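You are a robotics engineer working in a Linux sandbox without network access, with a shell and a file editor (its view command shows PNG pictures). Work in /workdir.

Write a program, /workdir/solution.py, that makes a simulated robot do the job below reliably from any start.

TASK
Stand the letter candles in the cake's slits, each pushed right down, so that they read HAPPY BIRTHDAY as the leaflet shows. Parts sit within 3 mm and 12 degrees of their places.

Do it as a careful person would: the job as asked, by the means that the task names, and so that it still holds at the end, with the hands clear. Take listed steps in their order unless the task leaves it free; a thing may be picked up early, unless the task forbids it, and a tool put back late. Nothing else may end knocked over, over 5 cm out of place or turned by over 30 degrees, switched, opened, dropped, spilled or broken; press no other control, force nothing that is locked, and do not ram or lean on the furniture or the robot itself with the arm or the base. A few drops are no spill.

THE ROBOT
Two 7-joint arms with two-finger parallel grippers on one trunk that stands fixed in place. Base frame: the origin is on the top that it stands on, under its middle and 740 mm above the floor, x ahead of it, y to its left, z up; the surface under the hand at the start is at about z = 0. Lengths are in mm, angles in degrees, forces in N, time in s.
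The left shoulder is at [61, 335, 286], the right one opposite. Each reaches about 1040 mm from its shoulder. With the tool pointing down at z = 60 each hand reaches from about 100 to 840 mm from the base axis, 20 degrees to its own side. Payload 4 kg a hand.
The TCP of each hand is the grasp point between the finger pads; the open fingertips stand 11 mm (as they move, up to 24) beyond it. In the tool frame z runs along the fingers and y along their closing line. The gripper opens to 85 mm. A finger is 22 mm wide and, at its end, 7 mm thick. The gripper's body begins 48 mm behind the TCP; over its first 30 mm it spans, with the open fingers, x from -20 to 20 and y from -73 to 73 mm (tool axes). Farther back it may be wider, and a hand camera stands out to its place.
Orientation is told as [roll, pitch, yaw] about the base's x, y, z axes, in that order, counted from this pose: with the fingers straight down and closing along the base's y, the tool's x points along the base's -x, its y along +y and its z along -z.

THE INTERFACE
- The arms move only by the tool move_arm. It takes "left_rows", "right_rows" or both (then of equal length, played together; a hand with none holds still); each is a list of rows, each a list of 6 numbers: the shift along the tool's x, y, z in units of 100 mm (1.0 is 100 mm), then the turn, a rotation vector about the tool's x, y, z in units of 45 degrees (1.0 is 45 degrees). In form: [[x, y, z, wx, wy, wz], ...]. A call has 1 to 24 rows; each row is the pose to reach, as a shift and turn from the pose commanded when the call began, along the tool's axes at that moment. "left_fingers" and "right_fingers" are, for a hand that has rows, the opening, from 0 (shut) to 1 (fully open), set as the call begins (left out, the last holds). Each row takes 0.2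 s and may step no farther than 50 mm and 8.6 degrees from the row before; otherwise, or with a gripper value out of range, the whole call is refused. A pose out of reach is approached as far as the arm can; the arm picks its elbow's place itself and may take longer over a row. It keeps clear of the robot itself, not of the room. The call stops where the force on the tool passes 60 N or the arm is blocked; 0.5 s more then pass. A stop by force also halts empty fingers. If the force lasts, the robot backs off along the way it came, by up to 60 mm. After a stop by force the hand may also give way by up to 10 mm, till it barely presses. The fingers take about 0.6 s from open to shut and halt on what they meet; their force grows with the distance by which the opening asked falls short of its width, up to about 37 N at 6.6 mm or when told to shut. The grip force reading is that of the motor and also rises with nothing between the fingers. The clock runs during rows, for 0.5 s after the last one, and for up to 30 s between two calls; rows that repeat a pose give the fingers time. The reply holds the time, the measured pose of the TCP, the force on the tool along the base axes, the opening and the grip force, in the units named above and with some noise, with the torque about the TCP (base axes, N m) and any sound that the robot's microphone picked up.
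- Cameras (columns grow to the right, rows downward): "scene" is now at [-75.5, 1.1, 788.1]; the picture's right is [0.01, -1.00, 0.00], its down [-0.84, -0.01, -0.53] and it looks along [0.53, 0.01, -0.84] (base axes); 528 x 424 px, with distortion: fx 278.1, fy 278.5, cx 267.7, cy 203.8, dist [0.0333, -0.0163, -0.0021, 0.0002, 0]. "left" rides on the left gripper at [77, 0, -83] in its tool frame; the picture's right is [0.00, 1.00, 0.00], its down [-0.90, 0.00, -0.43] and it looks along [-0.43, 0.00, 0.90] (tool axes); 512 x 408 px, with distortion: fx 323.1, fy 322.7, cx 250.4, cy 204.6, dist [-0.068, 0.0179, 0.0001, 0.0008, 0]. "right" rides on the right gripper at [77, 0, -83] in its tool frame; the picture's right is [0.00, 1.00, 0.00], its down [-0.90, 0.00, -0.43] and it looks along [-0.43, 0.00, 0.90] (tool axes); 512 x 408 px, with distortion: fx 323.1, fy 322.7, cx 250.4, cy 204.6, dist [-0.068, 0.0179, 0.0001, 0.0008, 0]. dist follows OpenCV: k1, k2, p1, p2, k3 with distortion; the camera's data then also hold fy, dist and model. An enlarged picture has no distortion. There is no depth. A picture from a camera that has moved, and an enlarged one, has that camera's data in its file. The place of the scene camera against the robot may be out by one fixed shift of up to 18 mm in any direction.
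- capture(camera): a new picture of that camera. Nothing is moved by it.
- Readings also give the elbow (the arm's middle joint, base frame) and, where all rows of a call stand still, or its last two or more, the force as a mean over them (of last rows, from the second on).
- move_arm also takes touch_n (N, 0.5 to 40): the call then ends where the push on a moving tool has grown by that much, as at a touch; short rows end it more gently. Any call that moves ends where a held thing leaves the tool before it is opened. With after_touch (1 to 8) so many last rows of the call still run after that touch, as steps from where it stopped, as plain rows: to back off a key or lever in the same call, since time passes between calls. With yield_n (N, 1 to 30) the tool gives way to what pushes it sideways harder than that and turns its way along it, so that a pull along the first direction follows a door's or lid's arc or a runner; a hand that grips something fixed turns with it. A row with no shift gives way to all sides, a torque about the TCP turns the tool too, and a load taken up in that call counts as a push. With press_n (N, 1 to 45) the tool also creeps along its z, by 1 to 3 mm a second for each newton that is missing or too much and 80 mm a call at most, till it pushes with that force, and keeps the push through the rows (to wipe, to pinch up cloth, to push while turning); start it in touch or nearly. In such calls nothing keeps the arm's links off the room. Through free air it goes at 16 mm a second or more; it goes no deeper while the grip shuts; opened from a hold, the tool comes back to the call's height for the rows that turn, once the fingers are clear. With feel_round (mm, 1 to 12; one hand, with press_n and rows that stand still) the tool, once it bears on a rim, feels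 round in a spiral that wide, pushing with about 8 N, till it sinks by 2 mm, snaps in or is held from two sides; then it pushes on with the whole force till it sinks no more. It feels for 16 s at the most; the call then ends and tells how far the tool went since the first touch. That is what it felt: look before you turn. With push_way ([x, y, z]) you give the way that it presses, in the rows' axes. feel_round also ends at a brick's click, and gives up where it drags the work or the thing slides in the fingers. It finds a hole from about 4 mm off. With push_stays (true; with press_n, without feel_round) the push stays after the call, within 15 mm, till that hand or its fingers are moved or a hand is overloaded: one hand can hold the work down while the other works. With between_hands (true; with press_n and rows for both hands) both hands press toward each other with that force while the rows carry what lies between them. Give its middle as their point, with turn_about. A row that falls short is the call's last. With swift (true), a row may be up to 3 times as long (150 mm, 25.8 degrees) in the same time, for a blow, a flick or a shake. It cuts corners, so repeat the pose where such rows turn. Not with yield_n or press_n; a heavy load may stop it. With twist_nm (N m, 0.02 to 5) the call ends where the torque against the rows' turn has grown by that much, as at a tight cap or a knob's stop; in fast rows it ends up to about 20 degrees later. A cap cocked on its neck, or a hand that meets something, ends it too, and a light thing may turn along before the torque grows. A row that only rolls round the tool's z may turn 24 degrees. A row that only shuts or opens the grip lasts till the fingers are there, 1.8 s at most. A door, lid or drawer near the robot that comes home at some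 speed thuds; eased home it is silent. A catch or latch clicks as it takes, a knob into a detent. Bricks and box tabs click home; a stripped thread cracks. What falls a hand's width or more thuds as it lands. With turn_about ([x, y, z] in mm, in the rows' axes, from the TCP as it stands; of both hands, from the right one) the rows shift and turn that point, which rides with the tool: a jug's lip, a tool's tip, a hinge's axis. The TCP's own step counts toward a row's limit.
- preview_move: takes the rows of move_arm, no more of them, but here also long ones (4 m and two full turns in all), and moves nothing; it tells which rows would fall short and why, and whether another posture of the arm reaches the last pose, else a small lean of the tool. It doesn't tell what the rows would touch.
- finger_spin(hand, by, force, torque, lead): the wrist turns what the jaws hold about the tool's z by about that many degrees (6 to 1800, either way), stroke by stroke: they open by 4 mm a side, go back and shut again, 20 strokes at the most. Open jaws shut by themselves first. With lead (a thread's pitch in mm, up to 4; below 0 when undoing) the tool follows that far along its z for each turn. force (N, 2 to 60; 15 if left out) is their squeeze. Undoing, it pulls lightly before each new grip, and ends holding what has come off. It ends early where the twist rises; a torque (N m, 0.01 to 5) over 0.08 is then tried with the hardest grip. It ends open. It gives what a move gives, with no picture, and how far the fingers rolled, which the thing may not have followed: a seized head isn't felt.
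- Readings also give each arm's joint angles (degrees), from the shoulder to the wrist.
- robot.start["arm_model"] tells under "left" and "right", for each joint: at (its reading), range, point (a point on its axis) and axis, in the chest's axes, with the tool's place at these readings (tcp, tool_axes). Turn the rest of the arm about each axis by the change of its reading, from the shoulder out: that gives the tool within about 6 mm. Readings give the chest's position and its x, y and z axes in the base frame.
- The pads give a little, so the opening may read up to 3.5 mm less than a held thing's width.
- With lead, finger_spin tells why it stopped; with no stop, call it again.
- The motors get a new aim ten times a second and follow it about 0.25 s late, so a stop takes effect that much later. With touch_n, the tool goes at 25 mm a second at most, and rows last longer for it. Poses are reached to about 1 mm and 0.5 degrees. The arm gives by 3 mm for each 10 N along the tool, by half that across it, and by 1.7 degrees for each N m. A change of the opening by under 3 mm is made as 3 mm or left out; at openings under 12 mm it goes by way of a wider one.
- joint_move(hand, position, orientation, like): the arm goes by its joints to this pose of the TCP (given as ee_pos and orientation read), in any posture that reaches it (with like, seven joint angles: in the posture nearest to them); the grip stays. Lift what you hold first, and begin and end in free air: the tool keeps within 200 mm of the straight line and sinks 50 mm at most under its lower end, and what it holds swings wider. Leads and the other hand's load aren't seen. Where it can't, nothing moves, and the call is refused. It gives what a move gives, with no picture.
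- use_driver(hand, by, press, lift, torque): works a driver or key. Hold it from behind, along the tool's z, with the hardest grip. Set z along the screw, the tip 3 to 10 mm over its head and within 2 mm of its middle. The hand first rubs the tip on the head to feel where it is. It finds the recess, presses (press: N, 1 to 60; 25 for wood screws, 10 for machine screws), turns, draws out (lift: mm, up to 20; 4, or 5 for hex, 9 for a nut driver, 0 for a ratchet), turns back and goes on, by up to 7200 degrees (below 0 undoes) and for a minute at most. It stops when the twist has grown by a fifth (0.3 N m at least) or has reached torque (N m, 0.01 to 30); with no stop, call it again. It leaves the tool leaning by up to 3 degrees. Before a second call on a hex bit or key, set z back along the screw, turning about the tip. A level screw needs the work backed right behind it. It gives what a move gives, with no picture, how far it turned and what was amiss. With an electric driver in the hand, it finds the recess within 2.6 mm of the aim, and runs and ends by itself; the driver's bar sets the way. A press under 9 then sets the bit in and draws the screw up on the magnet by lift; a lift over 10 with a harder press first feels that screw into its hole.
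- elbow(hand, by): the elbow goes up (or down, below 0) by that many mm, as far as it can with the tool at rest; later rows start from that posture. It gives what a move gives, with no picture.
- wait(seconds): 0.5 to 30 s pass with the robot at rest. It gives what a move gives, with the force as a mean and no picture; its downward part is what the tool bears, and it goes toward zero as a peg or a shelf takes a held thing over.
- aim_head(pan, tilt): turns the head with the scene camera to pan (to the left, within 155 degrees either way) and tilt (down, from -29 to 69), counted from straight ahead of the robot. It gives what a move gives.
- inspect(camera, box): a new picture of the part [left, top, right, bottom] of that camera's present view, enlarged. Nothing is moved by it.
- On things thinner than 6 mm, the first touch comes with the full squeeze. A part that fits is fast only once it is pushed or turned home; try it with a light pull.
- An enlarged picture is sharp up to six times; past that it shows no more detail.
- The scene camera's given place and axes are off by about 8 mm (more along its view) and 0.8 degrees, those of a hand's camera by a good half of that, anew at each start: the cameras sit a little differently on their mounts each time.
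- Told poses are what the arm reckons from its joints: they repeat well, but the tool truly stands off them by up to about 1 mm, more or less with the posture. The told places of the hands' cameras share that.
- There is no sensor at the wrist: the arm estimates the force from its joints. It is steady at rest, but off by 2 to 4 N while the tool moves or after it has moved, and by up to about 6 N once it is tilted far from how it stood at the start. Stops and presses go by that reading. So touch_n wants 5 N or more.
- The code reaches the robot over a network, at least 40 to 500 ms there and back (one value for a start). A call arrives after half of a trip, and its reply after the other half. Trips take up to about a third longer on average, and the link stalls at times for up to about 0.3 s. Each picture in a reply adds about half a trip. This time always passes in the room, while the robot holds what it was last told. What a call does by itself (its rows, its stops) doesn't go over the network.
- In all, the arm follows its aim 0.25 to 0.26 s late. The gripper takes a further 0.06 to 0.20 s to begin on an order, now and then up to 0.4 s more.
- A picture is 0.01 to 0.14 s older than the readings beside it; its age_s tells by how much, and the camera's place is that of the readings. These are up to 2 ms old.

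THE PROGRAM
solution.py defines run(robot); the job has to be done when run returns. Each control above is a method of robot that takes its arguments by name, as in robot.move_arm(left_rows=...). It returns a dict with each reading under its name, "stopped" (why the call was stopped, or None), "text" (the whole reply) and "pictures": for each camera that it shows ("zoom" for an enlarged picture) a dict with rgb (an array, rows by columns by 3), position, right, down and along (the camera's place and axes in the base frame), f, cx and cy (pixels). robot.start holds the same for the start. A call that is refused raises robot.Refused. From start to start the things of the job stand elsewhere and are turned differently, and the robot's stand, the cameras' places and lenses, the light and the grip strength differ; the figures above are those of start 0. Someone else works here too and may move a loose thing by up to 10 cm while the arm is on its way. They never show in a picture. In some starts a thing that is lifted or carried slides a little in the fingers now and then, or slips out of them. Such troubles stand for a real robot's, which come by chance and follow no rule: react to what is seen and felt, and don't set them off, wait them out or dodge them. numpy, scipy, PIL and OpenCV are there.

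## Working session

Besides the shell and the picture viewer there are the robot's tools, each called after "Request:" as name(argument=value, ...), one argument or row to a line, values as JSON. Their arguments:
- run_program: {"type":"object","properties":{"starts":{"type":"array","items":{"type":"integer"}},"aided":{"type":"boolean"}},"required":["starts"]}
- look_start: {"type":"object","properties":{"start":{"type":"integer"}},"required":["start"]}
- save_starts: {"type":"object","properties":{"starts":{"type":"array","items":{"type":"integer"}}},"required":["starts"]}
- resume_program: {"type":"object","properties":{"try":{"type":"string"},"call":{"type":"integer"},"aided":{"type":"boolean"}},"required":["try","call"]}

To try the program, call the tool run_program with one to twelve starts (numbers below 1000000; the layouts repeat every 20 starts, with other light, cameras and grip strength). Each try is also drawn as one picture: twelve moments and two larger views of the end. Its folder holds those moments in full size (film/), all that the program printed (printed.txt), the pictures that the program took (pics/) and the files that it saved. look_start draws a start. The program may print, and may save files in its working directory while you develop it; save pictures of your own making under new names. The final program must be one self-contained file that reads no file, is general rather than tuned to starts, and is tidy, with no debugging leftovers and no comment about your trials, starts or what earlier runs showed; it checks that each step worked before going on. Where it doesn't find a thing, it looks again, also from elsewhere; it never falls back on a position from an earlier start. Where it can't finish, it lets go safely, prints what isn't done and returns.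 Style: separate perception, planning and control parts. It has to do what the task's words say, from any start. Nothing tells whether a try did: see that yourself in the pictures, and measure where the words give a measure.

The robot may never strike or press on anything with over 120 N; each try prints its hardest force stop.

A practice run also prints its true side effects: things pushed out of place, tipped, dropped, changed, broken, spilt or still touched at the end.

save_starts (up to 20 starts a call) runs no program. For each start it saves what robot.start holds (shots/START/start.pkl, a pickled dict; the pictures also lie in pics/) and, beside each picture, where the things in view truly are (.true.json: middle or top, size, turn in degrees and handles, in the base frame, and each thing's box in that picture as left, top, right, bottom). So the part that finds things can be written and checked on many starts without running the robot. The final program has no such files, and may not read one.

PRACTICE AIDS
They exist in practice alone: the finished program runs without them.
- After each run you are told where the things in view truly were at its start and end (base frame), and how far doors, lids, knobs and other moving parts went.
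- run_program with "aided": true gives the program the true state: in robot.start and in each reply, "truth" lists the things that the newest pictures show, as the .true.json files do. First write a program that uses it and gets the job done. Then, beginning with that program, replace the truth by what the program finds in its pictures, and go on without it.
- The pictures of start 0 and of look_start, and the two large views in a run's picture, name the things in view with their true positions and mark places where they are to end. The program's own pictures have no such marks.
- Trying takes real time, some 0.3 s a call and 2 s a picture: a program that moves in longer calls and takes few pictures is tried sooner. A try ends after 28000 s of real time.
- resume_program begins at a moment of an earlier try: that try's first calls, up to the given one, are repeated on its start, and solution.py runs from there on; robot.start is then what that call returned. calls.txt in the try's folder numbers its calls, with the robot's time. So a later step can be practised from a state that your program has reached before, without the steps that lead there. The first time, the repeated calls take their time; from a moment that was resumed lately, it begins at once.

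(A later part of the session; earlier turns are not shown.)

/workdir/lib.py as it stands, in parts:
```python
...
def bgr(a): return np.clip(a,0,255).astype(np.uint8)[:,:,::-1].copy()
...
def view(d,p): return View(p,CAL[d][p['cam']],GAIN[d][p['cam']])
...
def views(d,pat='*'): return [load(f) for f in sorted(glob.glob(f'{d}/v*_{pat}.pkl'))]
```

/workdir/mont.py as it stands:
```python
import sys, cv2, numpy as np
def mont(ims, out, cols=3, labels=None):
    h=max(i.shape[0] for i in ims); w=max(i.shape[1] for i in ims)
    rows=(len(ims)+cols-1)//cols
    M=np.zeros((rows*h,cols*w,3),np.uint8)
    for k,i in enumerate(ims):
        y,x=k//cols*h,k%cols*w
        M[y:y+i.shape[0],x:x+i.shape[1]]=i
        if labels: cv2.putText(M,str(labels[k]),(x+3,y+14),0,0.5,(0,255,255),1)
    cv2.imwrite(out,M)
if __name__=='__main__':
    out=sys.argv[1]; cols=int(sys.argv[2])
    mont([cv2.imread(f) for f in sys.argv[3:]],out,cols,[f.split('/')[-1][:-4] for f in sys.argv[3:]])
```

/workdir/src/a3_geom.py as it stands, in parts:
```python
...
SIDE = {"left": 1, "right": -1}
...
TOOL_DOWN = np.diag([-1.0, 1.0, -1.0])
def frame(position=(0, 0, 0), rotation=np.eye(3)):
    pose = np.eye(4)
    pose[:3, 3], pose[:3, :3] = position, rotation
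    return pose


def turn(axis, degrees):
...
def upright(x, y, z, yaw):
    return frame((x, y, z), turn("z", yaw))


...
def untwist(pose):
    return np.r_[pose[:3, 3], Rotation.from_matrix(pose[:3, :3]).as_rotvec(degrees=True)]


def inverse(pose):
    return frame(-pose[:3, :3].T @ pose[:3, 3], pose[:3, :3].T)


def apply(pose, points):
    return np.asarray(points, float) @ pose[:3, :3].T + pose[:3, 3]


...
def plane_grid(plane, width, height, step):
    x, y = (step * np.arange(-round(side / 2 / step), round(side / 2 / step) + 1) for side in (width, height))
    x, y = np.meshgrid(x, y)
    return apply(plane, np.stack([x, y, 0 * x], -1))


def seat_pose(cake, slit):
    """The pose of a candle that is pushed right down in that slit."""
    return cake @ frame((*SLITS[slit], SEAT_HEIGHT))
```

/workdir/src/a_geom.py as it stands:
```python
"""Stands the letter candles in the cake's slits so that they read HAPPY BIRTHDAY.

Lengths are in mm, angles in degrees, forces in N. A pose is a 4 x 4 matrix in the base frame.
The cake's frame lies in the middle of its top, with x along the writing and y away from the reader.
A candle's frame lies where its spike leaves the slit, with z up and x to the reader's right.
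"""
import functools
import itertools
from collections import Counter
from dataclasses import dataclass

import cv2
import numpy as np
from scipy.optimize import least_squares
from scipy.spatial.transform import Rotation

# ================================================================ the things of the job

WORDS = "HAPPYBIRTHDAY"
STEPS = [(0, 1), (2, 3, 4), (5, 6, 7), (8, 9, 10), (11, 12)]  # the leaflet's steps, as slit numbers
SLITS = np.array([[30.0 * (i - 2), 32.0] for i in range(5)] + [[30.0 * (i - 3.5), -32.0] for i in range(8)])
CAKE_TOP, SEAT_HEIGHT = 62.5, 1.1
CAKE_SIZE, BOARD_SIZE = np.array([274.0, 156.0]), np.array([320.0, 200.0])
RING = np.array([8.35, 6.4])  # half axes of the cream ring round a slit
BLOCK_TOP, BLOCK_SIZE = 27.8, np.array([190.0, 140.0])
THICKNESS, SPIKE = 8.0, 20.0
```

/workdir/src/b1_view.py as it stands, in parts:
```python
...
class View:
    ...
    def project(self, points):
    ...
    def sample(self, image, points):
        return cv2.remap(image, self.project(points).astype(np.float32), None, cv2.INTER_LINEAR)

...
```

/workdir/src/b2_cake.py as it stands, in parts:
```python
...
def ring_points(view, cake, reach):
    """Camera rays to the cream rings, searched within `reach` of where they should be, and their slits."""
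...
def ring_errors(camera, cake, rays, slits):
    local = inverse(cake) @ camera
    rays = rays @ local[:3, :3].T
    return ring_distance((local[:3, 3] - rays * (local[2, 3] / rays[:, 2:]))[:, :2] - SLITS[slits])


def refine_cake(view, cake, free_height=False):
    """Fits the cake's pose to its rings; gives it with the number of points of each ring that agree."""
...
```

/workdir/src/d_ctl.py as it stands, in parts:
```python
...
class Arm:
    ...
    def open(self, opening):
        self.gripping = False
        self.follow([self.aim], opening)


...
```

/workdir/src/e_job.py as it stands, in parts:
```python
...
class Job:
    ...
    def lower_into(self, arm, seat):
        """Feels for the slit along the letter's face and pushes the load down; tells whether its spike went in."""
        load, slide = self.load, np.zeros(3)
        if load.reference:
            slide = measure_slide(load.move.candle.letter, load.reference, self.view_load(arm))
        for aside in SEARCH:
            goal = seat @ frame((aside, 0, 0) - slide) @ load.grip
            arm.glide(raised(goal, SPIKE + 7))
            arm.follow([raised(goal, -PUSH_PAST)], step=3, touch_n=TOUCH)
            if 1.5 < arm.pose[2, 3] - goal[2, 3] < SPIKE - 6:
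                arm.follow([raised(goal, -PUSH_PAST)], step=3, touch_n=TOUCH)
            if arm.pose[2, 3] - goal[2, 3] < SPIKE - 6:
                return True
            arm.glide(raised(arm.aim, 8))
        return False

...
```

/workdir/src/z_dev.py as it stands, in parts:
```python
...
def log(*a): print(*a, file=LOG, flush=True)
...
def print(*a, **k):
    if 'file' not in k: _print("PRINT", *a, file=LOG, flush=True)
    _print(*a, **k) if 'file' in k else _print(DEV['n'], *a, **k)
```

Request:
run_program(
  starts=[3,5,1,36],
  aided=true,
)

```text
start 3: the program ran to its end; ended at 526 s after 326 calls; force stops 0; side effects: none; picture: runs/011_start3/film.png
truly, at the start (base frame, mm): birthday cake middle [273.0, 23.0, 34.0], turned 73.0 degrees; red letter candle middle [283.0, 393.0, 34.0], turned -89.0 degrees; yellow letter candle middle [283.0, 349.0, 34.0], turned -89.0 degrees; pink letter candle middle [284.0, 304.0, 34.0], turned -89.0 degrees; red letter candle middle [203.0, 391.0, 34.0], turned -89.0 degrees; blue letter candle middle [203.0, 347.0, 34.0], turned -89.0 degrees; orange letter candle middle [204.0, 303.0, 34.0], turned -89.0 degrees; yellow letter candle middle [259.0, -223.0, 34.0], turned -77.0 degrees; white letter candle middle [269.0, -266.0, 34.0], turned -77.0 degrees; orange letter candle middle [290.0, -352.0, 34.0], turned -77.0 degrees; teal letter candle middle [181.0, -242.0, 34.0], turned -77.0 degrees; green letter candle middle [192.0, -285.0, 34.0], turned -77.0 degrees; icing leaflet middle [537.0, -203.0, 133.0], turned -90.0 degrees; candle leaflet middle [534.0, 261.0, 133.0], turned -89.0 degrees; light switch rocker middle [634.0, 420.0, 453.0], turned to 7.0 degrees (shut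 -7.0, open 7.0); beech candle block middle [244.0, 326.0, 14.0], turned -89.0 degrees
truly, at the end (base frame, mm): birthday cake middle [273.0, 23.0, 34.0], turned 73.0 degrees; red letter candle middle [225.0, -26.0, 70.0], turned 73.0 degrees; yellow letter candle middle [251.0, 60.0, 70.0], turned 74.0 degrees; pink letter candle middle [291.0, -29.0, 70.0], turned 74.0 degrees; green letter candle middle [259.0, 89.0, 70.0], turned 74.0 degrees; red letter candle middle [308.0, 28.0, 70.0], turned 73.0 degrees; blue letter candle middle [274.0, -87.0, 70.0], turned 74.0 degrees; orange letter candle middle [325.0, 86.0, 70.0], turned 74.0 degrees; yellow letter candle middle [242.0, 32.0, 70.0], turned 74.0 degrees; white letter candle middle [316.0, 57.0, 70.0], turned 73.0 degrees; purple letter candle middle [282.0, -58.0, 70.0], turned 73.0 degrees; orange letter candle middle [233.0, 3.0, 70.0], turned 74.0 degrees; teal letter candle middle [299.0, -1.0, 70.0], turned 73.0 degrees; green letter candle middle [334.0, 114.0, 70.0], turned 73.0 degrees; teal t-shirt middle [329.0, -605.0, 35.0], its own corners (two of the hem, then the upper outer ends) [[410.0, -609.0, 2.0], [334.0, -628.0, 1.0], [313.0, -507.0, 1.0], [390.0, -678.0, 3.0]], the middle of its top edge [237.0, -552.0, 2.0], 17% lying open; red tea towel middle [267.0, 546.0, 23.0], its own corners [[150.0, 616.0, 35.0], [175.0, 464.0, 53.0], [369.0, 474.0, 39.0], [386.0, 611.0, 16.0]], 21% lying open
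truly, parts that move: light switch rocker turns from -7 (shut) to 7 (open) degrees: 7 at the start, 7 to 7 on the way, 7 at the end
309 REFUSED joint_move it found no way there; nothing moved {'hand': 'left', 'position': [201.93772465764064, 215.63689317840897, 190.0], 'orientation': [-1.9248005286911043, -22.51896359619389, 171.8965878674986], 'like': [28.740307823926965, 10.112993270828122, 0.0, 125.45883076822076, -6.483283873729498, 66.40519039442486, -16.502330671666627]}
326 All candles are seated: HAPPY BIRTHDAY.

start 5: the program ran to its end; ended at 538 s after 333 calls; force stops 0; side effects: none; picture: runs/011_start5/film.png
truly, at the start (base frame, mm): birthday cake middle [267.0, 35.0, 34.0], turned 104.0 degrees; red letter candle middle [288.0, 393.0, 34.0], turned -90.0 degrees; yellow letter candle middle [288.0, 349.0, 34.0], turned -90.0 degrees; pink letter candle middle [288.0, 305.0, 34.0], turned -90.0 degrees; green letter candle middle [288.0, 261.0, 34.0], turned -90.0 degrees; red letter candle middle [208.0, 393.0, 34.0], turned -90.0 degrees; blue letter candle middle [208.0, 349.0, 34.0], turned -90.0 degrees; orange letter candle middle [208.0, 305.0, 34.0], turned -90.0 degrees; yellow letter candle middle [259.0, -210.0, 34.0], turned -79.0 degrees; white letter candle middle [267.0, -254.0, 34.0], turned -79.0 degrees; purple letter candle middle [275.0, -297.0, 34.0], turned -79.0 degrees; orange letter candle middle [283.0, -340.0, 34.0], turned -79.0 degrees; teal letter candle middle [180.0, -225.0, 34.0], turned -79.0 degrees; green letter candle middle [188.0, -268.0, 34.0], turned -79.0 degrees; candle leaflet middle [527.0, 242.0, 133.0], turned -88.0 degrees; icing leaflet middle [537.0, -203.0, 133.0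], turned -90.0 degrees
truly, at the end (base frame, mm): birthday cake middle [268.0, 36.0, 34.0], turned 104.0 degrees; red letter candle middle [251.0, -30.0, 70.0], turned 104.0 degrees; yellow letter candle middle [229.0, 57.0, 70.0], turned 104.0 degrees; pink letter candle middle [310.0, 0.0, 70.0], turned 104.0 degrees; green letter candle middle [222.0, 86.0, 70.0], turned 104.0 degrees; red letter candle middle [295.0, 58.0, 70.0], turned 105.0 degrees; blue letter candle middle [324.0, -58.0, 70.0], turned 105.0 degrees; orange letter candle middle [280.0, 116.0, 70.0], turned 104.0 degrees; yellow letter candle middle [237.0, 28.0, 70.0], turned 104.0 degrees; white letter candle middle [288.0, 87.0, 70.0], turned 104.0 degrees; purple letter candle middle [317.0, -29.0, 70.0], turned 104.0 degrees; orange letter candle middle [244.0, -1.0, 70.0], turned 104.0 degrees; teal letter candle middle [303.0, 29.0, 70.0], turned 104.0 degrees; green letter candle middle [273.0, 145.0, 70.0], turned 104.0 degrees; teal t-shirt middle [329.0, -605.0, 35.0], its own corners (two of the hem, then the upper outer ends) [[410.0, -609.0, 2.0], [334.0, -628.0, 1.0], [313.0, -507.0, 1.0], [390.0, -678.0, 3.0]], the middle of its top edge [237.0, -552.0, 2.0], 17% lying open; red tea towel middle [267.0, 546.0, 23.0], its own corners [[150.0, 616.0, 35.0], [175.0, 464.0, 53.0], [369.0, 474.0, 39.0], [386.0, 611.0, 16.0]], 21% lying open
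230 dev: insertion took 4 calls [-0.5  0.1 -0.4]
246 REFUSED joint_move it found no way there; nothing moved {'hand': 'right', 'position': [181.4948980216518, -115.01070346366504, 189.9999999999999], 'orientation': [-0.4891125959616701, -14.387038536187069, -164.902528098811], 'like': [49.80326302139385, 9.743549033921282, -0.0, 122.39696840985631, -9.885875191209193, 59.86539893433852, -28.895980437952694]}
333 All candles are seated: HAPPY BIRTHDAY.

start 1: the program ran to its end; ended at 428 s after 327 calls; force stops 0; side effects: none; picture: runs/011_start1/film.png
truly, at the start (base frame, mm): birthday cake middle [314.0, 20.0, 34.0], turned -179.0 degrees; red letter candle middle [385.0, 373.0, 34.0], turned -101.0 degrees; yellow letter candle middle [376.0, 329.0, 34.0], turned -101.0 degrees; pink letter candle middle [368.0, 286.0, 34.0], turned -101.0 degrees; green letter candle middle [360.0, 243.0, 34.0], turned -101.0 degrees; red letter candle middle [306.0, 387.0, 34.0], turned -101.0 degrees; blue letter candle middle [298.0, 344.0, 34.0], turned -101.0 degrees; orange letter candle middle [290.0, 301.0, 34.0], turned -101.0 degrees; yellow letter candle middle [363.0, -219.0, 34.0], turned -90.0 degrees; white letter candle middle [363.0, -264.0, 34.0], turned -90.0 degrees; purple letter candle middle [363.0, -308.0, 34.0], turned -90.0 degrees; orange letter candle middle [363.0, -352.0, 34.0], turned -90.0 degrees; teal letter candle middle [283.0, -219.0, 34.0], turned -90.0 degrees; green letter candle middle [283.0, -263.0, 34.0], turned -90.0 degrees; icing leaflet middle [637.0, -203.0, 133.0], turned -90.0 degrees; candle leaflet middle [631.0, 257.0, 133.0], turned -89.0 degrees
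truly, at the end (base frame, mm): birthday cake middle [313.0, 20.0, 34.0], turned -179.0 degrees; red letter candle middle [374.0, -11.0, 70.0], turned -179.0 degrees; yellow letter candle middle [314.0, -12.0, 70.0], turned -179.0 degrees; pink letter candle middle [358.0, 53.0, 70.0], turned -179.0 degrees; green letter candle middle [254.0, -13.0, 70.0], turned -179.0 degrees; red letter candle middle [298.0, 52.0, 70.0], turned -179.0 degrees; blue letter candle middle [418.0, 54.0, 70.0], turned -179.0 degrees; orange letter candle middle [238.0, 51.0, 70.0], turned -179.0 degrees; yellow letter candle middle [284.0, -12.0, 70.0], turned -179.0 degrees; white letter candle middle [268.0, 51.0, 70.0], turned -179.0 degrees; purple letter candle middle [388.0, 53.0, 70.0], turned -179.0 degrees; orange letter candle middle [344.0, -12.0, 70.0], turned -179.0 degrees; teal letter candle middle [328.0, 52.0, 70.0], turned -179.0 degrees; green letter candle middle [208.0, 50.0, 70.0], turned -179.0 degrees; red tea towel middle [367.0, 546.0, 23.0], its own corners [[250.0, 616.0, 35.0], [275.0, 464.0, 53.0], [469.0, 474.0, 39.0], [486.0, 611.0, 16.0]], 21% lying open; blue washing tub middle [368.0, 542.0, 33.0], turned -90.0 degrees
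327 All candles are seated: HAPPY BIRTHDAY.

start 36: the program ran to its end; ended at 423 s after 365 calls; force stops 0; side effects: none; picture: runs/011_start36/film.png
truly, at the start (base frame, mm): birthday cake middle [393.0, 14.0, 34.0], turned -91.0 degrees; red letter candle middle [370.0, 386.0, 34.0], turned -84.0 degrees; yellow letter candle middle [375.0, 342.0, 34.0], turned -84.0 degrees; pink letter candle middle [380.0, 298.0, 34.0], turned -84.0 degrees; green letter candle middle [385.0, 255.0, 34.0], turned -84.0 degrees; red letter candle middle [291.0, 377.0, 34.0], turned -84.0 degrees; blue letter candle middle [296.0, 333.0, 34.0], turned -84.0 degrees; orange letter candle middle [300.0, 290.0, 34.0], turned -84.0 degrees; yellow letter candle middle [362.0, -205.0, 34.0], turned -73.0 degrees; white letter candle middle [375.0, -247.0, 34.0], turned -73.0 degrees; purple letter candle middle [388.0, -289.0, 34.0], turned -73.0 degrees; orange letter candle middle [401.0, -331.0, 34.0], turned -73.0 degrees; teal letter candle middle [286.0, -228.0, 34.0], turned -73.0 degrees; green letter candle middle [298.0, -271.0, 34.0], turned -73.0 degrees; icing leaflet middle [637.0, -203.0, 133.0], turned -90.0 degrees; walnut candle block middle [343.0, -280.0, 14.0], turned -73.0 degrees
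truly, at the end (base frame, mm): birthday cake middle [393.0, 13.0, 34.0], turned -91.0 degrees; red letter candle middle [426.0, 73.0, 70.0], turned -91.0 degrees; yellow letter candle middle [425.0, 13.0, 70.0], turned -91.0 degrees; pink letter candle middle [362.0, 59.0, 70.0], turned -91.0 degrees; green letter candle middle [424.0, -47.0, 70.0], turned -91.0 degrees; red letter candle middle [361.0, -1.0, 70.0], turned -91.0 degrees; blue letter candle middle [364.0, 119.0, 70.0], turned -91.0 degrees; orange letter candle middle [426.0, 43.0, 70.0], turned -91.0 degrees; yellow letter candle middle [424.0, -17.0, 70.0], turned -91.0 degrees; white letter candle middle [360.0, -31.0, 70.0], turned -91.0 degrees; purple letter candle middle [363.0, 89.0, 70.0], turned -91.0 degrees; orange letter candle middle [359.0, -61.0, 70.0], turned -91.0 degrees; teal letter candle middle [362.0, 29.0, 70.0], turned -91.0 degrees; green letter candle middle [359.0, -91.0, 70.0], turned -91.0 degrees; red tea towel middle [367.0, 546.0, 23.0], its own corners [[250.0, 616.0, 35.0], [275.0, 464.0, 53.0], [469.0, 474.0, 39.0], [486.0, 611.0, 16.0]], 21% lying open; blue washing tub middle [368.0, 542.0, 33.0], turned -90.0 degrees
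314 dev: insertion took 16 calls [-4.9  0.3 29.4]
314 Looking again: the Y didn't enter its slit.
333 dev: insertion took 4 calls [0.  0.4 0.3]
365 All candles are seated: HAPPY BIRTHDAY.
```

```bash
cd /workdir && awk '/plan_move ===== 12/{f=1} f' runs/011_start36/log.txt | head -70 | grep -v read_slit | cut -c1-200; for s in 3 5 1 36; do grep -h "measure_slide\|lowered" runs/011_start$s/log.txt | cut -c1-130 | paste - - | sed 's/  */ /g; s/measure_slide//'; echo; done
```

```text
   @284 plan_move ===== 12 Y left side 1 lean -5
285 move_arm left t=319.9 [361.5, 2.7, 180.1] [0.0, 15.0, 89.0] J[39, 21, 0, 109, -18, 42, 64] F[-0.4, -1.3, 0.5] g=22.4 
286 joint_move left t=323.8 [294.5, -258.7, 180.0] [0.2, 5.1, 108.0] J[68, 46, -1, 60, 0, 69, 4] F[0.3, -0.1, 0.4] g=22.4 
   @287 fit_standing Y q=0.96 (299.6,-270.6,27.8 y-73.5) moved [ 1.2  1.4 -1.5]
288 move_arm left t=324.9 [299.3, -270.2, 98.8] [-0.2, 5.0, 106.5] J[68, 53, -1, 62, 1, 60, 5] F[-0.7, 0.1, 0.3] g=26.4 
   @289 fit_standing Y q=0.96 (299.8,-270.8,27.8 y-73.5) moved [0.2 0.1 0. ]
290 move_arm left t=327.1 [299.4, -269.1, 59.7] [-0.1, 4.9, 106.6] J[67, 55, -1, 64, 1, 55, 5] F[-0.8, -1.1, 1.5] g=26.4 
291 move_arm left t=328.1 [299.2, -269.2, 60.8] [-0.1, 4.9, 106.6] J[67, 55, -1, 64, 1, 55, 5] F[-0.6, -1.1, 1.0] g=8.0 
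292 move_arm left t=329.6 [299.1, -269.8, 74.5] [-0.1, 4.9, 106.6] J[67, 54, -1, 64, 1, 57, 5] F[-0.4, -0.1, 0.8] g=8.0 
294 move_arm left t=331.5 [299.8, -269.2, 179.8] [-0.1, 4.9, 106.6] J[67, 48, -2, 56, 1, 71, 5] F[-0.9, 0.0, 0.1] g=8.0 
295 joint_move left t=334.1 [359.7, -83.1, 180.2] [0.1, 5.0, 88.6] J[51, 31, -2, 89, -3, 56, 41] F[-0.9, -0.5, 1.2] g=8.0 
   @296 refine_cake (394.2,12.8,62.5 y-91.4) moved [-0.2  0.  -0. ] [ 0  0  9 12 18  0  7  0  2  0  0 22 24]
297 move_arm left t=335.1 [360.1, -89.2, 131.4] [0.0, 5.0, 88.6] J[51, 35, -2, 92, -2, 49, 40] F[-1.0, -0.1, 0.4] g=8.0 
   @298 refine_cake (394.9,13.1,62.5 y-91.4) moved [-0.4  0.7 -0. ] [ 0  0  0 13 17  0  0  0  6  0  0  0 22]
   @299 measure_slide Y [ 0.2  0.  -0.1] true [-1.  -0.1 -2.6]
300 move_arm left t=336.1 [360.2, -89.3, 123.7] [0.1, 4.9, 88.6] J[51, 36, -2, 92, -2, 48, 40] F[-1.1, -0.3, -0.4] g=8.0 
301 move_arm left t=337.5 [360.6, -89.6, 117.0] [0.1, 4.9, 88.6] J[51, 37, -2, 92, -2, 47, 40] F[-1.5, -0.4, 0.4] g=8.0 stopped in row 4 (left hand): the force on the tool changed by as much as was as
302 move_arm left t=338.2 [360.9, -89.5, 125.5] [0.1, 5.0, 88.6] J[51, 36, -2, 92, -2, 48, 40] F[-0.7, -0.6, 0.8] g=8.0 
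303 move_arm left t=339.0 [360.5, -91.4, 123.8] [0.1, 4.9, 88.6] J[51, 36, -2, 92, -2, 48, 40] F[-1.4, 0.5, 0.1] g=8.0 
304 move_arm left t=340.6 [360.0, -91.1, 114.8] [0.1, 4.9, 88.6] J[51, 37, -2, 92, -2, 47, 40] F[-1.2, 0.0, 1.3] g=8.0 stopped in row 5 (left hand): the force on the tool changed by as much as was ask
305 move_arm left t=341.3 [359.8, -91.2, 123.0] [0.1, 4.9, 88.6] J[51, 36, -2, 92, -2, 48, 40] F[0.0, 0.2, 0.4] g=8.0 
306 move_arm left t=342.1 [361.0, -87.2, 123.9] [-0.4, 4.9, 88.6] J[51, 36, -2, 93, -2, 48, 40] F[-1.1, 0.0, 0.8] g=8.0 
307 move_arm left t=343.7 [360.5, -87.8, 116.8] [-0.4, 5.0, 88.5] J[51, 36, -2, 93, -2, 46, 40] F[-0.8, -1.0, 0.2] g=8.0 stopped in row 5 (left hand): the force on the tool changed by as much as was a
308 move_arm left t=344.4 [360.6, -86.9, 125.2] [-0.4, 4.9, 88.6] J[51, 36, -2, 93, -2, 48, 40] F[-0.8, -0.5, -0.6] g=8.0 
309 move_arm left t=345.2 [360.2, -93.7, 123.9] [0.1, 4.9, 88.6] J[51, 37, -3, 91, -2, 49, 40] F[-0.8, 0.7, 0.5] g=8.0 
310 move_arm left t=346.9 [360.3, -93.6, 118.5] [0.2, 4.7, 88.6] J[51, 37, -3, 91, -2, 48, 40] F[-0.6, 1.0, 1.0] g=8.0 stopped in row 5 (left hand): the force on the tool changed by as much as was ask
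311 move_arm left t=347.6 [360.4, -94.3, 127.2] [0.2, 4.8, 88.6] J[51, 36, -3, 91, -2, 49, 40] F[-1.1, -0.3, 0.7] g=8.0 
312 move_arm left t=348.4 [360.0, -84.2, 123.7] [0.2, 4.9, 88.6] J[50, 36, -3, 93, -2, 48, 40] F[-1.7, 0.0, -0.8] g=8.0 
313 move_arm left t=349.9 [360.9, -84.8, 118.1] [0.2, 4.8, 88.6] J[50, 36, -3, 93, -2, 47, 40] F[-1.5, 0.7, 1.9] g=8.0 stopped in row 5 (left hand): the force on the tool changed by as much as was ask
314 move_arm left t=350.6 [360.9, -84.5, 126.0] [0.2, 4.8, 88.6] J[50, 36, -3, 92, -2, 48, 40] F[-1.1, -0.1, 0.0] g=8.0 
   lowered to [-4.9  0.3 29.4 -0.2  0.1  0. ]
PRINT dev: insertion took 16 calls [-4.9  0.3 29.4]
PRINT Looking again: the Y didn't enter its slit.
315 move_arm left t=351.6 [360.4, -84.1, 180.0] [0.2, 4.8, 88.6] J[50, 32, -4, 88, -2, 56, 40] F[-1.0, -0.8, 0.8] g=8.0 
316 joint_move left t=353.6 [349.9, 162.2, 207.0] [-0.7, 3.2, 111.2] J[28, 9, -1, 117, -2, 51, 42] F[-1.2, -1.0, 0.3] g=8.0 
317 joint_move left t=355.9 [350.1, 355.0, 211.8] [-0.7, 2.3, 134.3] J[2, 3, 9, 123, -2, 52, 54] F[-0.9, -0.9, 0.2] g=8.0 
318 joint_move left t=359.4 [225.6, 625.2, 229.7] [0.1, -0.1, -179.9] J[-61, 10, 0, 112, 0, 59, 61] F[-0.4, 0.3, 0.8] g=8.0 
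   @320 find_cake (392.7,14.4,62.5 y-91.2) [ 7  7 13 13 21 11 11  8 21  9 10 24 24]
   @320 find_cake (389.7,14.3,59.2 y88.6) [4 0 3 1 4 0 2 4 2 0 0 0 0]
   @321 find_blocks (333.2,314.1,27.8 y-84.0) (339.3,-274.6,27.8 y-72.0)
   @323 find_standing A0.90(401.0,-331.2,27.8 y-72.0)
324 joint_move left t=364.8 [350.1, 354.3, 211.2] [-0.4, 2.3, 134.5] J[-6, 4, 0, 122, -2, 52, 53] F[-1.5, 0.2, -0.2] g=8.0 
325 joint_move left t=367.1 [350.2, 162.0, 206.6] [-0.2, 3.7, 111.6] J[24, 9, -5, 117, -2, 51, 41] F[-0.9, -1.0, 0.3] g=8.0 
326 joint_move left t=369.2 [358.7, -81.2, 179.6] [0.0, 4.9, 88.8] J[51, 31, -2, 89, -3, 56, 40] F[-0.3, -0.2, 0.1] g=8.0 
   @327 refine_cake (393.9,12.9,62.5 y-91.3) moved [ 1.5  1.2 -0.1] [ 0  1  9 12 18  0  5  4  3  0  0 23 24]
328 move_arm left t=370.4 [359.8, -89.1, 131.2] [0.0, 4.9, 88.8] J[51, 36, -2, 92, -2, 49, 40] F[-0.9, 0.5, 0.3] g=8.0 
   @329 refine_cake (393.9,12.5,62.5 y-91.4) moved [ 0.4  0.  -0.1] [ 0  0  0 16 18  0  0  0 11  0  0  0 22]
   @330 measure_slide Y [ 0.  0. -0.] true [-0.8 -0.8 -2.4]
331 move_arm left t=371.3 [359.2, -89.8, 123.4] [0.0, 4.9, 88.8] J[51, 36, -2, 92, -2, 48, 40] F[-0.9, -0.1, 0.4] g=8.0 
332 move_arm left t=374.0 [359.6, -90.2, 99.1] [0.0, 4.8, 88.8] J[51, 38, -2, 93, -2, 45, 40] F[-1.6, 0.3, 1.3] g=8.0 stopped in row 10 (left hand): the force on the tool changed by as much as was ask
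333 move_arm left t=374.9 [359.9, -90.1, 96.9] [0.1, 4.8, 88.3] J[51, 39, -2, 93, -2, 44, 40] F[-1.6, 1.5, 8.1] g=8.0 
   lowered to [ 0.   0.4  0.3 -0.1  0.1 -0.3]
PRINT dev: insertion took 4 calls [0.  0.4 0.3]
334 move_arm left t=375.9 [359.5, -90.3, 94.8] [0.1, 4.8, 88.3] J[51, 39, -2, 94, -2, 44, 40] F[-0.9, 0.1, 1.0] g=22.4 
335 move_arm left t=376.6 [359.6, -90.2, 133.5] [0.0, 4.9, 88.3] J[51, 35, -3, 91, -2, 50, 40] F[-1.0, -1.1, 0.5] g=22.4 
   @336 fit_in_slit Y q=0.64 h=-1.2
   @336 plan_move ===== 11 A right side 1 lean -0
337 move_arm left t=377.5 [359.3, -89.5, 180.6] [0.0, 5.0, 88.4] J[50, 32, -3, 88, -2, 57, 39] F[-1.1, -0.5, -0.4] g=22.4 
338 joint_move left t=379.5 [350.0, 158.9, 207.7] [-0.8, 3.5, 110.9] J[29, 9, 0, 117, -2, 51, 42] F[-0.6, -0.2, -0.6] g=22.4 
 @62  A [ 0.2 0. -0.3] true [1.1 0.2 0. ]	 lowered to [ 0. -0.1 0. 0.1 0. 0.3]
 @82  H [ 0.1 0. -0.2] true [ 0.3 -0.7 -0.4]	 lowered to [ 0.4 -0.2 -0.2 0. 0.1 -0.2]
 @102  Y [ 0.1 0. -0.2] true [ 0.6 0.3 -1.1]	 lowered to [ 0.2 -0.4 -0.2 0.1 0. 0.2]
 @122  P [ 0.2 0. -0.1] true [-0. 0.2 -0.4]	 lowered to [-0.2 -0.2 0.2 -0. -0. 0.3]
 @142  P [ 0.3 0. -0.3] true [ 1.9 -0. -0.4]	 lowered to [-0.2 -0.1 0.6 0.1 0.1 0.2]
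 @162  R [ 0. 0. -0.] true [0.2 0.5 0.1]	 lowered to [ 0.3 -0.5 -0.1 -0. 0.1 0.1]
 @182  I [ 0.2 0. -0.3] true [ 1.4 -0.5 -0.9]	 lowered to [-0.3 -0.3 -0.1 -0.1 0. -0. ]
 @204  B [ 0.4 -0. 0.1] true [ 1.9 -0.3 -0.5]	 lowered to [-0.2 -0.4 -0.6 -0.1 -0. 0.2]
 @228  D [-0.5 -0. 0.3] true [-0.1 -0.5 0.1]	 lowered to [ 0.4 -0. -0.7 -0. 0.1 0.1]
 @249  T [-0.8 -0. 0.3] true [-0.6 -0.1 0.3]	 lowered to [-0. -0.1 -0.7 -0.1 0.1 -0. ]
 @271  H [-1.4 -0. 0.1] true [-1.1 -0.5 0.1]	 lowered to [ 0.6 0.5 -0.7 -0.1 -0. 0.3]
 @293  Y [-0.6 -0. 0.2] true [-0.6 -0.4 0. ]	 lowered to [ 0.1 -0.2 -0.9 0.1 0.1 -0.1]
 @316  A [-0.2 0. -0. ] true [ 0.5 0.1 -0.4]	 lowered to [ 0.8 -0.1 -0.8 -0. 0. 0.1]

 @61  H [-0.1 0. -0.2] true [ 0.1 0.1 -0.8]	 lowered to [-0.1 -0.1 0.1 0.1 -0. -0.3]
 @81  A [-1.1 -0. 0.6] true [-1. -0.3 -0.2]	 lowered to [ 0.5 0. 0.3 0. -0.1 0.2]
 @101  P [-0.7 -0. 0.4] true [-0.6 -0.2 0.4]	 lowered to [ 0.5 0.4 -0.5 -0. 0.1 0. ]
 @121  Y [-0.5 0. -0.3] true [-0.7 -0.3 0.3]	 lowered to [ 0.7 0. -0.2 -0.2 -0.1 -0.2]
 @141  P [-0.2 0. -0.3] true [-1. -0.4 -0.1]	 lowered to [ 0.3 0.2 -0.6 0.1 -0.1 0.1]
 @161  I [ 0. 0. -0.] true [-0.4 -0. -0.3]	 lowered to [ 0.1 0.2 -0.5 0.3 0. 0.1]
 @181  R [-0.1 -0. 0.2] true [0.4 0.2 0.1]	 lowered to [ 0. 0.2 0. 0. 0. -0.1]
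 @206  B [-0.2 0. -0. ] true [-0.9 0.4 -0.5]	 lowered to [ 0.3 -0.3 0.5 -0.3 0. -0.2]
 @227  D [ 0.2 0. -0. ] true [-0.1 -0.2 -0.3]	 lowered to [-0.5 0.1 -0.4 0.1 0.2 0.2]
 @253  T [-0.2 -0. 0. ] true [-0.4 0. 0.2]	 lowered to [ 0.1 -0.3 -1.4 -0.1 -0.2 0. ]
 @276  H [-0.6 -0. 0.1] true [-1.1 -0.5 -0.2]	 lowered to [ 0. 0.2 0. -0.1 -0. 0.4]
 @298  Y [-0.2 -0. 0. ] true [-0.9 0.3 -1.1]	 lowered to [ 0.7 0.2 0.3 -0.1 0.2 0. ]
 @322  A [ 0. -0. 0.] true [-0.8 -0.5 0.3]	 lowered to [ 0.3 -0.2 -0.7 0.1 -0.1 -0.3]

 @66  A [-0.2 -0. 0.1] true [-0.1 0.6 -0.2]	 lowered to [ 0.3 -0.1 -0.4 -0.1 -0. 0.1]
 @90  H [ 0.3 0. -0.2] true [ 0.6 -0.6 0.7]	 lowered to [-0.6 0.1 0.1 0.1 -0. 0.1]
 @111  Y [ 0.3 0. -0.2] true [ 0.8 -0.5 0.3]	 lowered to [-0.9 0.2 0.2 -0.2 -0. 0.1]
 @132  P [ 0.5 0. -0.4] true [ 0.3 -0.1 -0.5]	 lowered to [-0.9 0.3 0.1 -0.1 -0. 0.1]
 @152  P [ 0.5 0. -0.3] true [ 0. -0.1 0.6]	 lowered to [-0.3 0.1 0.1 -0.1 0.1 0. ]
 @173  R [ 0.6 0. -0.5] true [ 1. -0.1 0.4]	 lowered to [-0.6 0.2 0.1 -0.1 0.1 0.1]
 @194  B [ 0.4 -0. 0.5] true [ 1. -0.7 0.1]	 lowered to [-1.1 -0. -0.7 0.2 0.1 0.1]
 @216  I [ 0.7 0. -0.4] true [ 1.1 -0.5 0. ]	 lowered to [-0.6 0.3 -0.1 -0. 0. 0. ]
 @237  H [ 0.4 0. -0.2] true [-0.5 -0.2 0.5]	 lowered to [-1. 0.2 -0.4 0.1 0. 0. ]
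 @257  T [ 0.7 0. -0.4] true [ 0.2 -0.7 0.1]	 lowered to [-1. 0.3 -0.8 -0.2 -0. 0. ]
 @277  D [ 0.3 0. -0.2] true [0.3 0.4 0.2]	 lowered to [-0.9 0.5 0.2 0. 0.2 -0.2]
 @297  Y [ 0.7 0. -0.4] true [0.2 0.2 0.1]	 lowered to [-1. 0.1 -1. -0. -0. -0.1]
 @317  A [ 0.6 0. -0.2] true [ 0.1 0.1 -0.2]	 lowered to [-0.9 0.2 -0.1 0. 0.1 -0.2]

 @68  H [ 0. 0. -0.] true [-1. -0.6 -0.1]	 lowered to [ 0.3 0.1 0.1 -0. -0.1 -0. ]
 @88  A [-0.1 -0. 0.2] true [-1.7 -0.1 -0.3]	 lowered to [ 0.8 -0. -0.7 -0.1 0.1 -0.1]
 @110  P [-0.3 -0. 0.3] true [-0.4 -0.7 0. ]	 lowered to [ 0.5 0.2 -0.6 0.1 -0. -0.2]
 @131  Y [-0.1 -0. 0.1] true [-0.1 -0.8 -0.1]	 lowered to [ 0.1 0.2 -1.7 -0. -0. -0.1]
 @151  P [ 0. 0. -0.] true [-0.5 -0.1 0.1]	 lowered to [-0.3 -0.3 -0.1 0. 0.2 -0.2]
 @173  R [ 0.7 0. -0.7] true [ 0.2 -0. -1.3]	 lowered to [-0.5 -0.3 0.8 -0.1 -0.1 0.1]
 @195  I [ 0.2 0. -0.1] true [-0.5 -0.9 -0.4]	 lowered to [-0.1 -0. -0.3 -0. -0.2 -0.2]
 @215  B [-0.3 -0. 0.5] true [-0.3 -0.9 0.5]	 lowered to [ 1.1 0.1 0.1 -0.1 0. -0.2]
 @235  T [ 0. 0. -0.] true [ 0.3 -0.7 -0.8]	 lowered to [-0.7 -0.1 -1.1 0. -0. -0. ]
 @256  D [ 0.2 0. -0.1] true [-1. -1. 0.2]	 lowered to [ 0.2 -0.5 -0.6 -0. 0. 0.1]
 @279  H [ 0. 0. -0.] true [-1.7 -0.9 -0.1]	 lowered to [ 0.1 0.4 0.3 -0.1 0.1 0.3]
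 @299  Y [ 0.2 0. -0.1] true [-1. -0.1 -2.6]	 lowered to [-4.9 0.3 29.4 -0.2 0.1 0. ]
 @330  Y [ 0. 0. -0.] true [-0.8 -0.8 -2.4]	 lowered to [ 0. 0.4 0.3 -0.1 0.1 -0.3]
 @354  A [ 1.3 0. -1. ] true [ 0.6 0.3 -0.9]	 lowered to [-1.1 0.6 -0.4 0. 0.1 -0. ]
```

```bash
cd /workdir && grep -h -o "stopped in row.*" runs/009_start28/log.txt | head -1; cat > t26.py <<'E'
from lib import *
d='runs/011_start36'
ims=[]
V={int(v.name.split('/v')[-1][:3]):v for v in views(d)}
for n in (296,298,327,329):
    v=V[n]; c,cnt=refine_cake(v,upright(393.9,12.9,62.5,-91.3))
    rays,sl=ring_points(v,c,1.0); out=[]
    for k in np.nonzero(cnt>=8)[0]:
        m=sl==k; f=least_squares(lambda p:ring_errors(v.pose,c@frame((*p,0)),rays[m],sl[m]),[0,0],loss='cauchy',f_scale=0.3); out.append(f"{k}:{f.x}")
    T=v.meta['tools']['left']
    print(n,seat_pose(c,12)[:2,3],*out,'tool',T[:3,3],Rotation.from_matrix(T[:3,:3]@TOOL_DOWN).as_euler('xyz',degrees=True),'cam in tool',untwist(inverse(T)@v.told), 'px',v.project(seat_pose(c,12)[:3,3]))
    ims.append(bgr(v.rgb))
ims+=[bgr(V[n].rgb) for n in (293,299,330,336)]
mont(ims,'my/a.png',4)
E
python t26.py
```

```text
stopped in row 8 (right hand): the force on the tool changed by as much as was asked; the commanded pose now lies on the row's line, as far along as the tool got | inhand [-9.9 -0.9 25.5] yaw -73.0 tilt 0 c [256.0, -184.0, 78.0] stopped in row 8 (right hand): the force on the tool changed by as much as was asked; the commanded pose now lies on the row's line, as far along as the tool got
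296 [359.64 -91.43] 2:[-0.2  -0.02] 3:[-0.04 -0.1 ] 4:[ 0.07 -0.05] 11:[ 0.01 -0.  ] 12:[0.03 0.03] tool [359.7 -83.1 180.2] [ 0.1  5.  88.6] cam in tool [ 77.17  -0.36 -82.19 -20.06 -20.09  88.41] px [247.56 184.91]
298 [360.33 -91.06] 3:[-0.21  0.14] 4:[-0.    0.18] 12:[ 0.17 -0.16] tool [360.1 -89.2 131.4] [-0.   5.  88.6] cam in tool [ 77.01  -0.2  -82.6  -20.12 -19.98  88.43] px [245.73 227.19]
327 [359.45 -91.34] 2:[-0.08 -0.01] 3:[ 0.04 -0.1 ] 4:[0.08 0.01] 11:[-0.03  0.  ] 12:[0.02 0.03] tool [358.7 -81.2 179.6] [ 0.   4.9 88.8] cam in tool [ 77.13  -0.26 -82.41 -20.11 -19.99  88.41] px [245.89 182.12]
329 [359.37 -91.74] 3:[-0.06  0.04] 4:[ 0.08 -0.03] 8:[-0.28 -0.05] 12:[-0.02  0.01] tool [359.8 -89.1 131.2] [ 0.   4.9 88.8] cam in tool [ 77.23  -0.06 -82.3  -20.12 -19.99  88.38] px [246.74 226.31]
```

View /workdir/my/a.png

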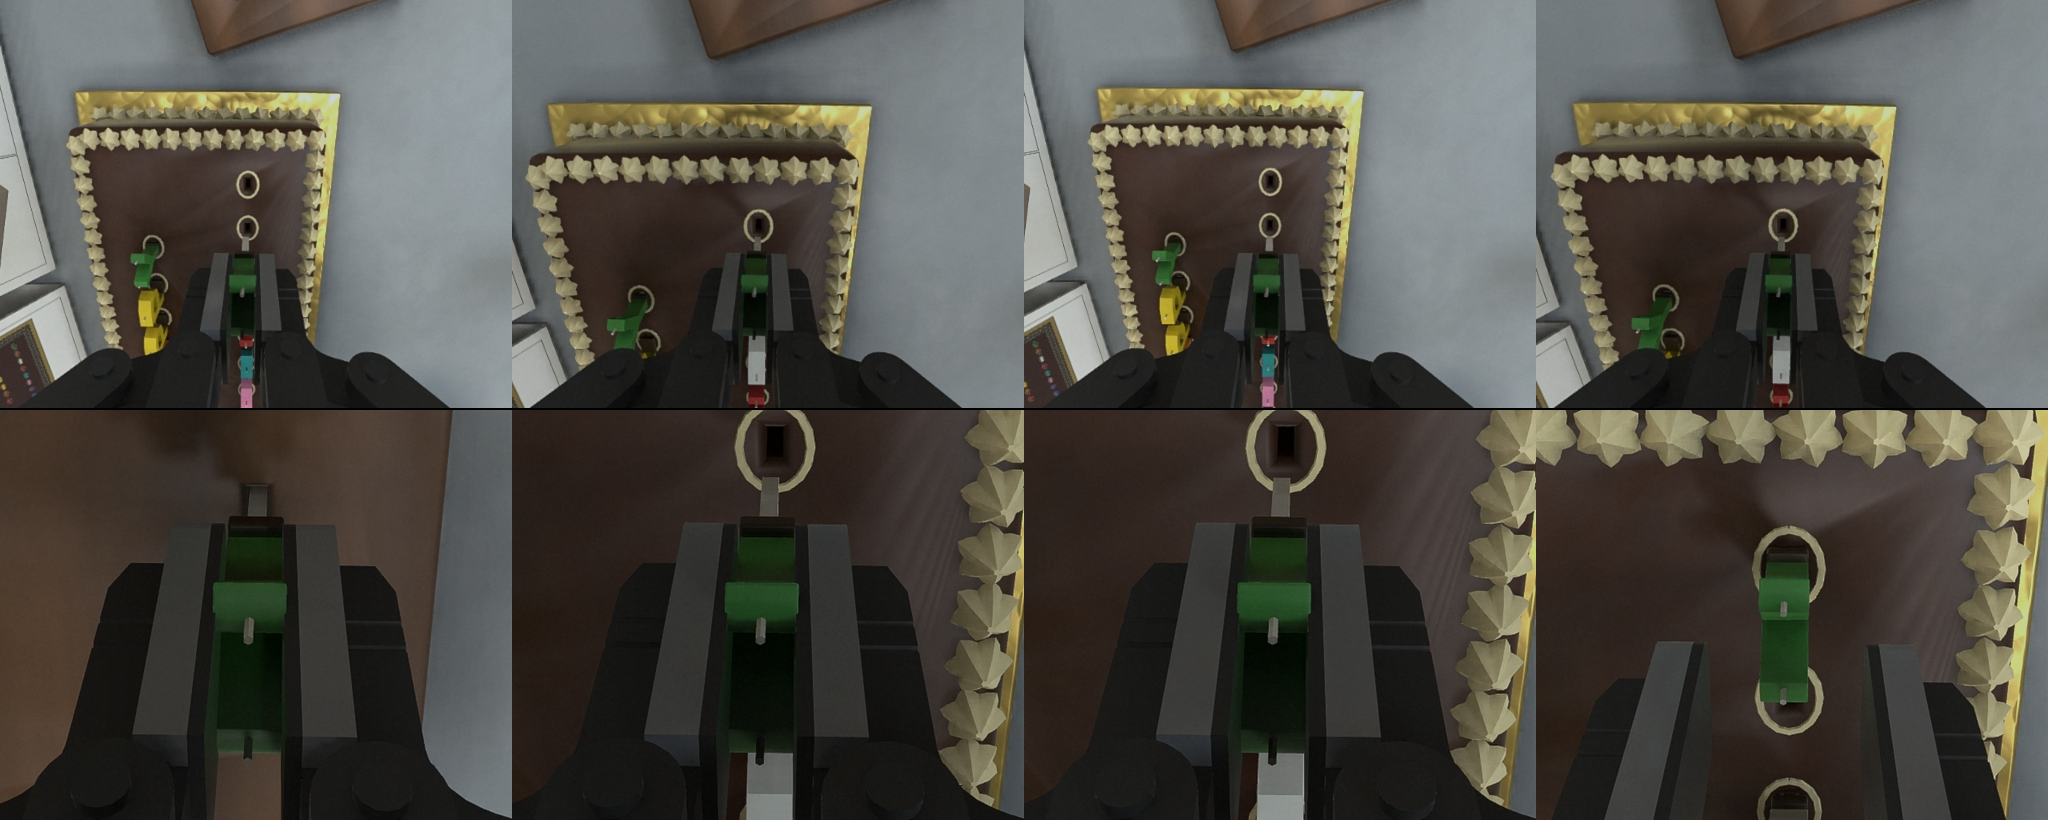

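```bash
cd /workdir && cat > t27.py <<'E'
from lib import *
import re
for d in sys.argv[1:]:
    R={'left':[],'right':[]}
    for v in views(d,'view_load'):
        T=v.meta['tools'][v.meta['cam']]; 
        ys=np.arange(-15,15.01,0.05); zs=np.arange(0,18,0.5)
        P=np.stack(np.broadcast_arrays(11,ys[None],zs[:,None]),-1)
        # tool pose from the camera's own pose
        g=np.log(v.sample(v.rgb,apply(T,P))+10).mean(0); e=np.linalg.norm(np.gradient(cv2.GaussianBlur(g[None],(0,0),3)[0],axis=0),axis=1); e=e/(e+0.01)
        sh=np.arange(-60,61); s=[np.dot(np.roll(e,-k)[80:-80],np.roll(e,-k)[80:-80][::-1]) for k in sh]
        R[v.meta['cam']].append(sh[np.argmax(s)]*0.05)
    out=d[-10:]
    for h in R:
        if R[h]: out+=f" {h} {np.median(R[h]):.2f} sd {np.std(R[h]):.2f}"
    mv=np.array([[float(x) for x in re.search(r'moved \[(.*?)\]',l).group(1).split()] for l in open(d+'/log.txt') if 'refine_cake' in l])
    print(out,'| near-vs-standoff mean',mv[1::2].mean(0),'sd',mv[1::2].std(0),'age',)
E
python t27.py runs/010_start28 runs/011_*; head -c 600 $(ls runs/011_start36/pics/*.json | tail -20 | head -1)
```

```text
10_start28 left 0.30 sd 0.10 right 0.05 sd 0.22 | near-vs-standoff mean [-0.01 -0.1   0.  ] sd [0.17 0.18 0.  ] age
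011_start1 left 0.65 sd 0.24 right -0.68 sd 0.23 | near-vs-standoff mean [0.07 0.02 0.  ] sd [0.29 0.18 0.  ] age
011_start3 left 0.60 sd 0.31 right 0.20 sd 0.22 | near-vs-standoff mean [ 0.04 -0.06  0.02] sd [0.3  0.23 0.06] age
11_start36 left -0.60 sd 0.18 right 0.45 sd 0.25 | near-vs-standoff mean [ 0.16  0.06 -0.04] sd [0.29 0.48 0.05] age
011_start5 left 0.43 sd 0.25 right 0.28 sd 0.25 | near-vs-standoff mean [ 0.02 -0.01  0.01] sd [0.36 0.3  0.07] age
{"position": [358.6, -158.7, 220.4], "right": [-0.9997, 0.0254, 0.0017], "down": [0.0243, 0.9359, 0.3513], "along": [0.0073, 0.3512, -0.9362], "f": 323.1, "cx": 250.4, "cy": 204.6, "fy": 322.7, "dist": [-0.068, 0.0179, 0.0001, 0.0008, 0], "model": "radial", "age_s": 0.109}
```

```bash
cd /workdir && cat >> src/b4_edges.py <<'E'


def finger_offset(view, tool):
    """How far along the tool's y a hand's camera sees the line about which its two fingers are alike."""
    step, reach = 0.05, 40
    pads = plane_grid(tool @ frame((11, 0, 9), turn("y", 90)), 16, 50, step)[:, ::10]
    profile = cv2.GaussianBlur(np.log(view.sample(view.rgb, pads) + 10).mean(1)[None], (0, 0), 3)[0]
    contrast = np.linalg.norm(np.gradient(profile, axis=0), axis=1)
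    contrast /= contrast + 0.01
    windows = np.lib.stride_tricks.sliding_window_view(contrast, len(contrast) - 2 * reach)
    return step * (np.argmax(np.sum(windows * windows[:, ::-1], 1)) - reach)
E
cat > t28.py <<'E'
from lib import *
for d in sys.argv[1:]:
    out=d[-10:]
    for h in SIDE:
        w=[v for v in views(d,'view_load') if v.meta['cam']==h][0]; M=inverse(w.told)@w.pose; r=[]
        for v in views(d,'calibrate'):
            if v.meta['cam']==h: v.pose=v.told@M; r.append(finger_offset(v,v.meta['tools'][h]))
        out+=f" {h} {np.array(r)} {np.mean(r):.2f}"
    print(out)
E
python t28.py runs/010_start28 runs/011_*
```

```text
10_start28 left [ 0.6   0.25  0.1  -0.7 ] 0.06 right [-0.15  0.05  0.05  0.  ] -0.01
011_start1 left [ 0.8   0.25  0.5  -0.55] 0.25 right [-0.55 -0.55 -0.25 -0.65] -0.50
011_start3 left [0.3  0.6  0.6  1.15] 0.66 right [ 0.2   0.   -0.25  0.  ] -0.01
11_start36 left [-0.7   2.   -0.45 -0.35] 0.12 right [ 0.25 -0.25 -0.35 -0.15] -0.12
011_start5 left [-0.05  0.35 -0.05  0.6 ] 0.21 right [ 0.3  -0.05  0.    0.  ] 0.06
```

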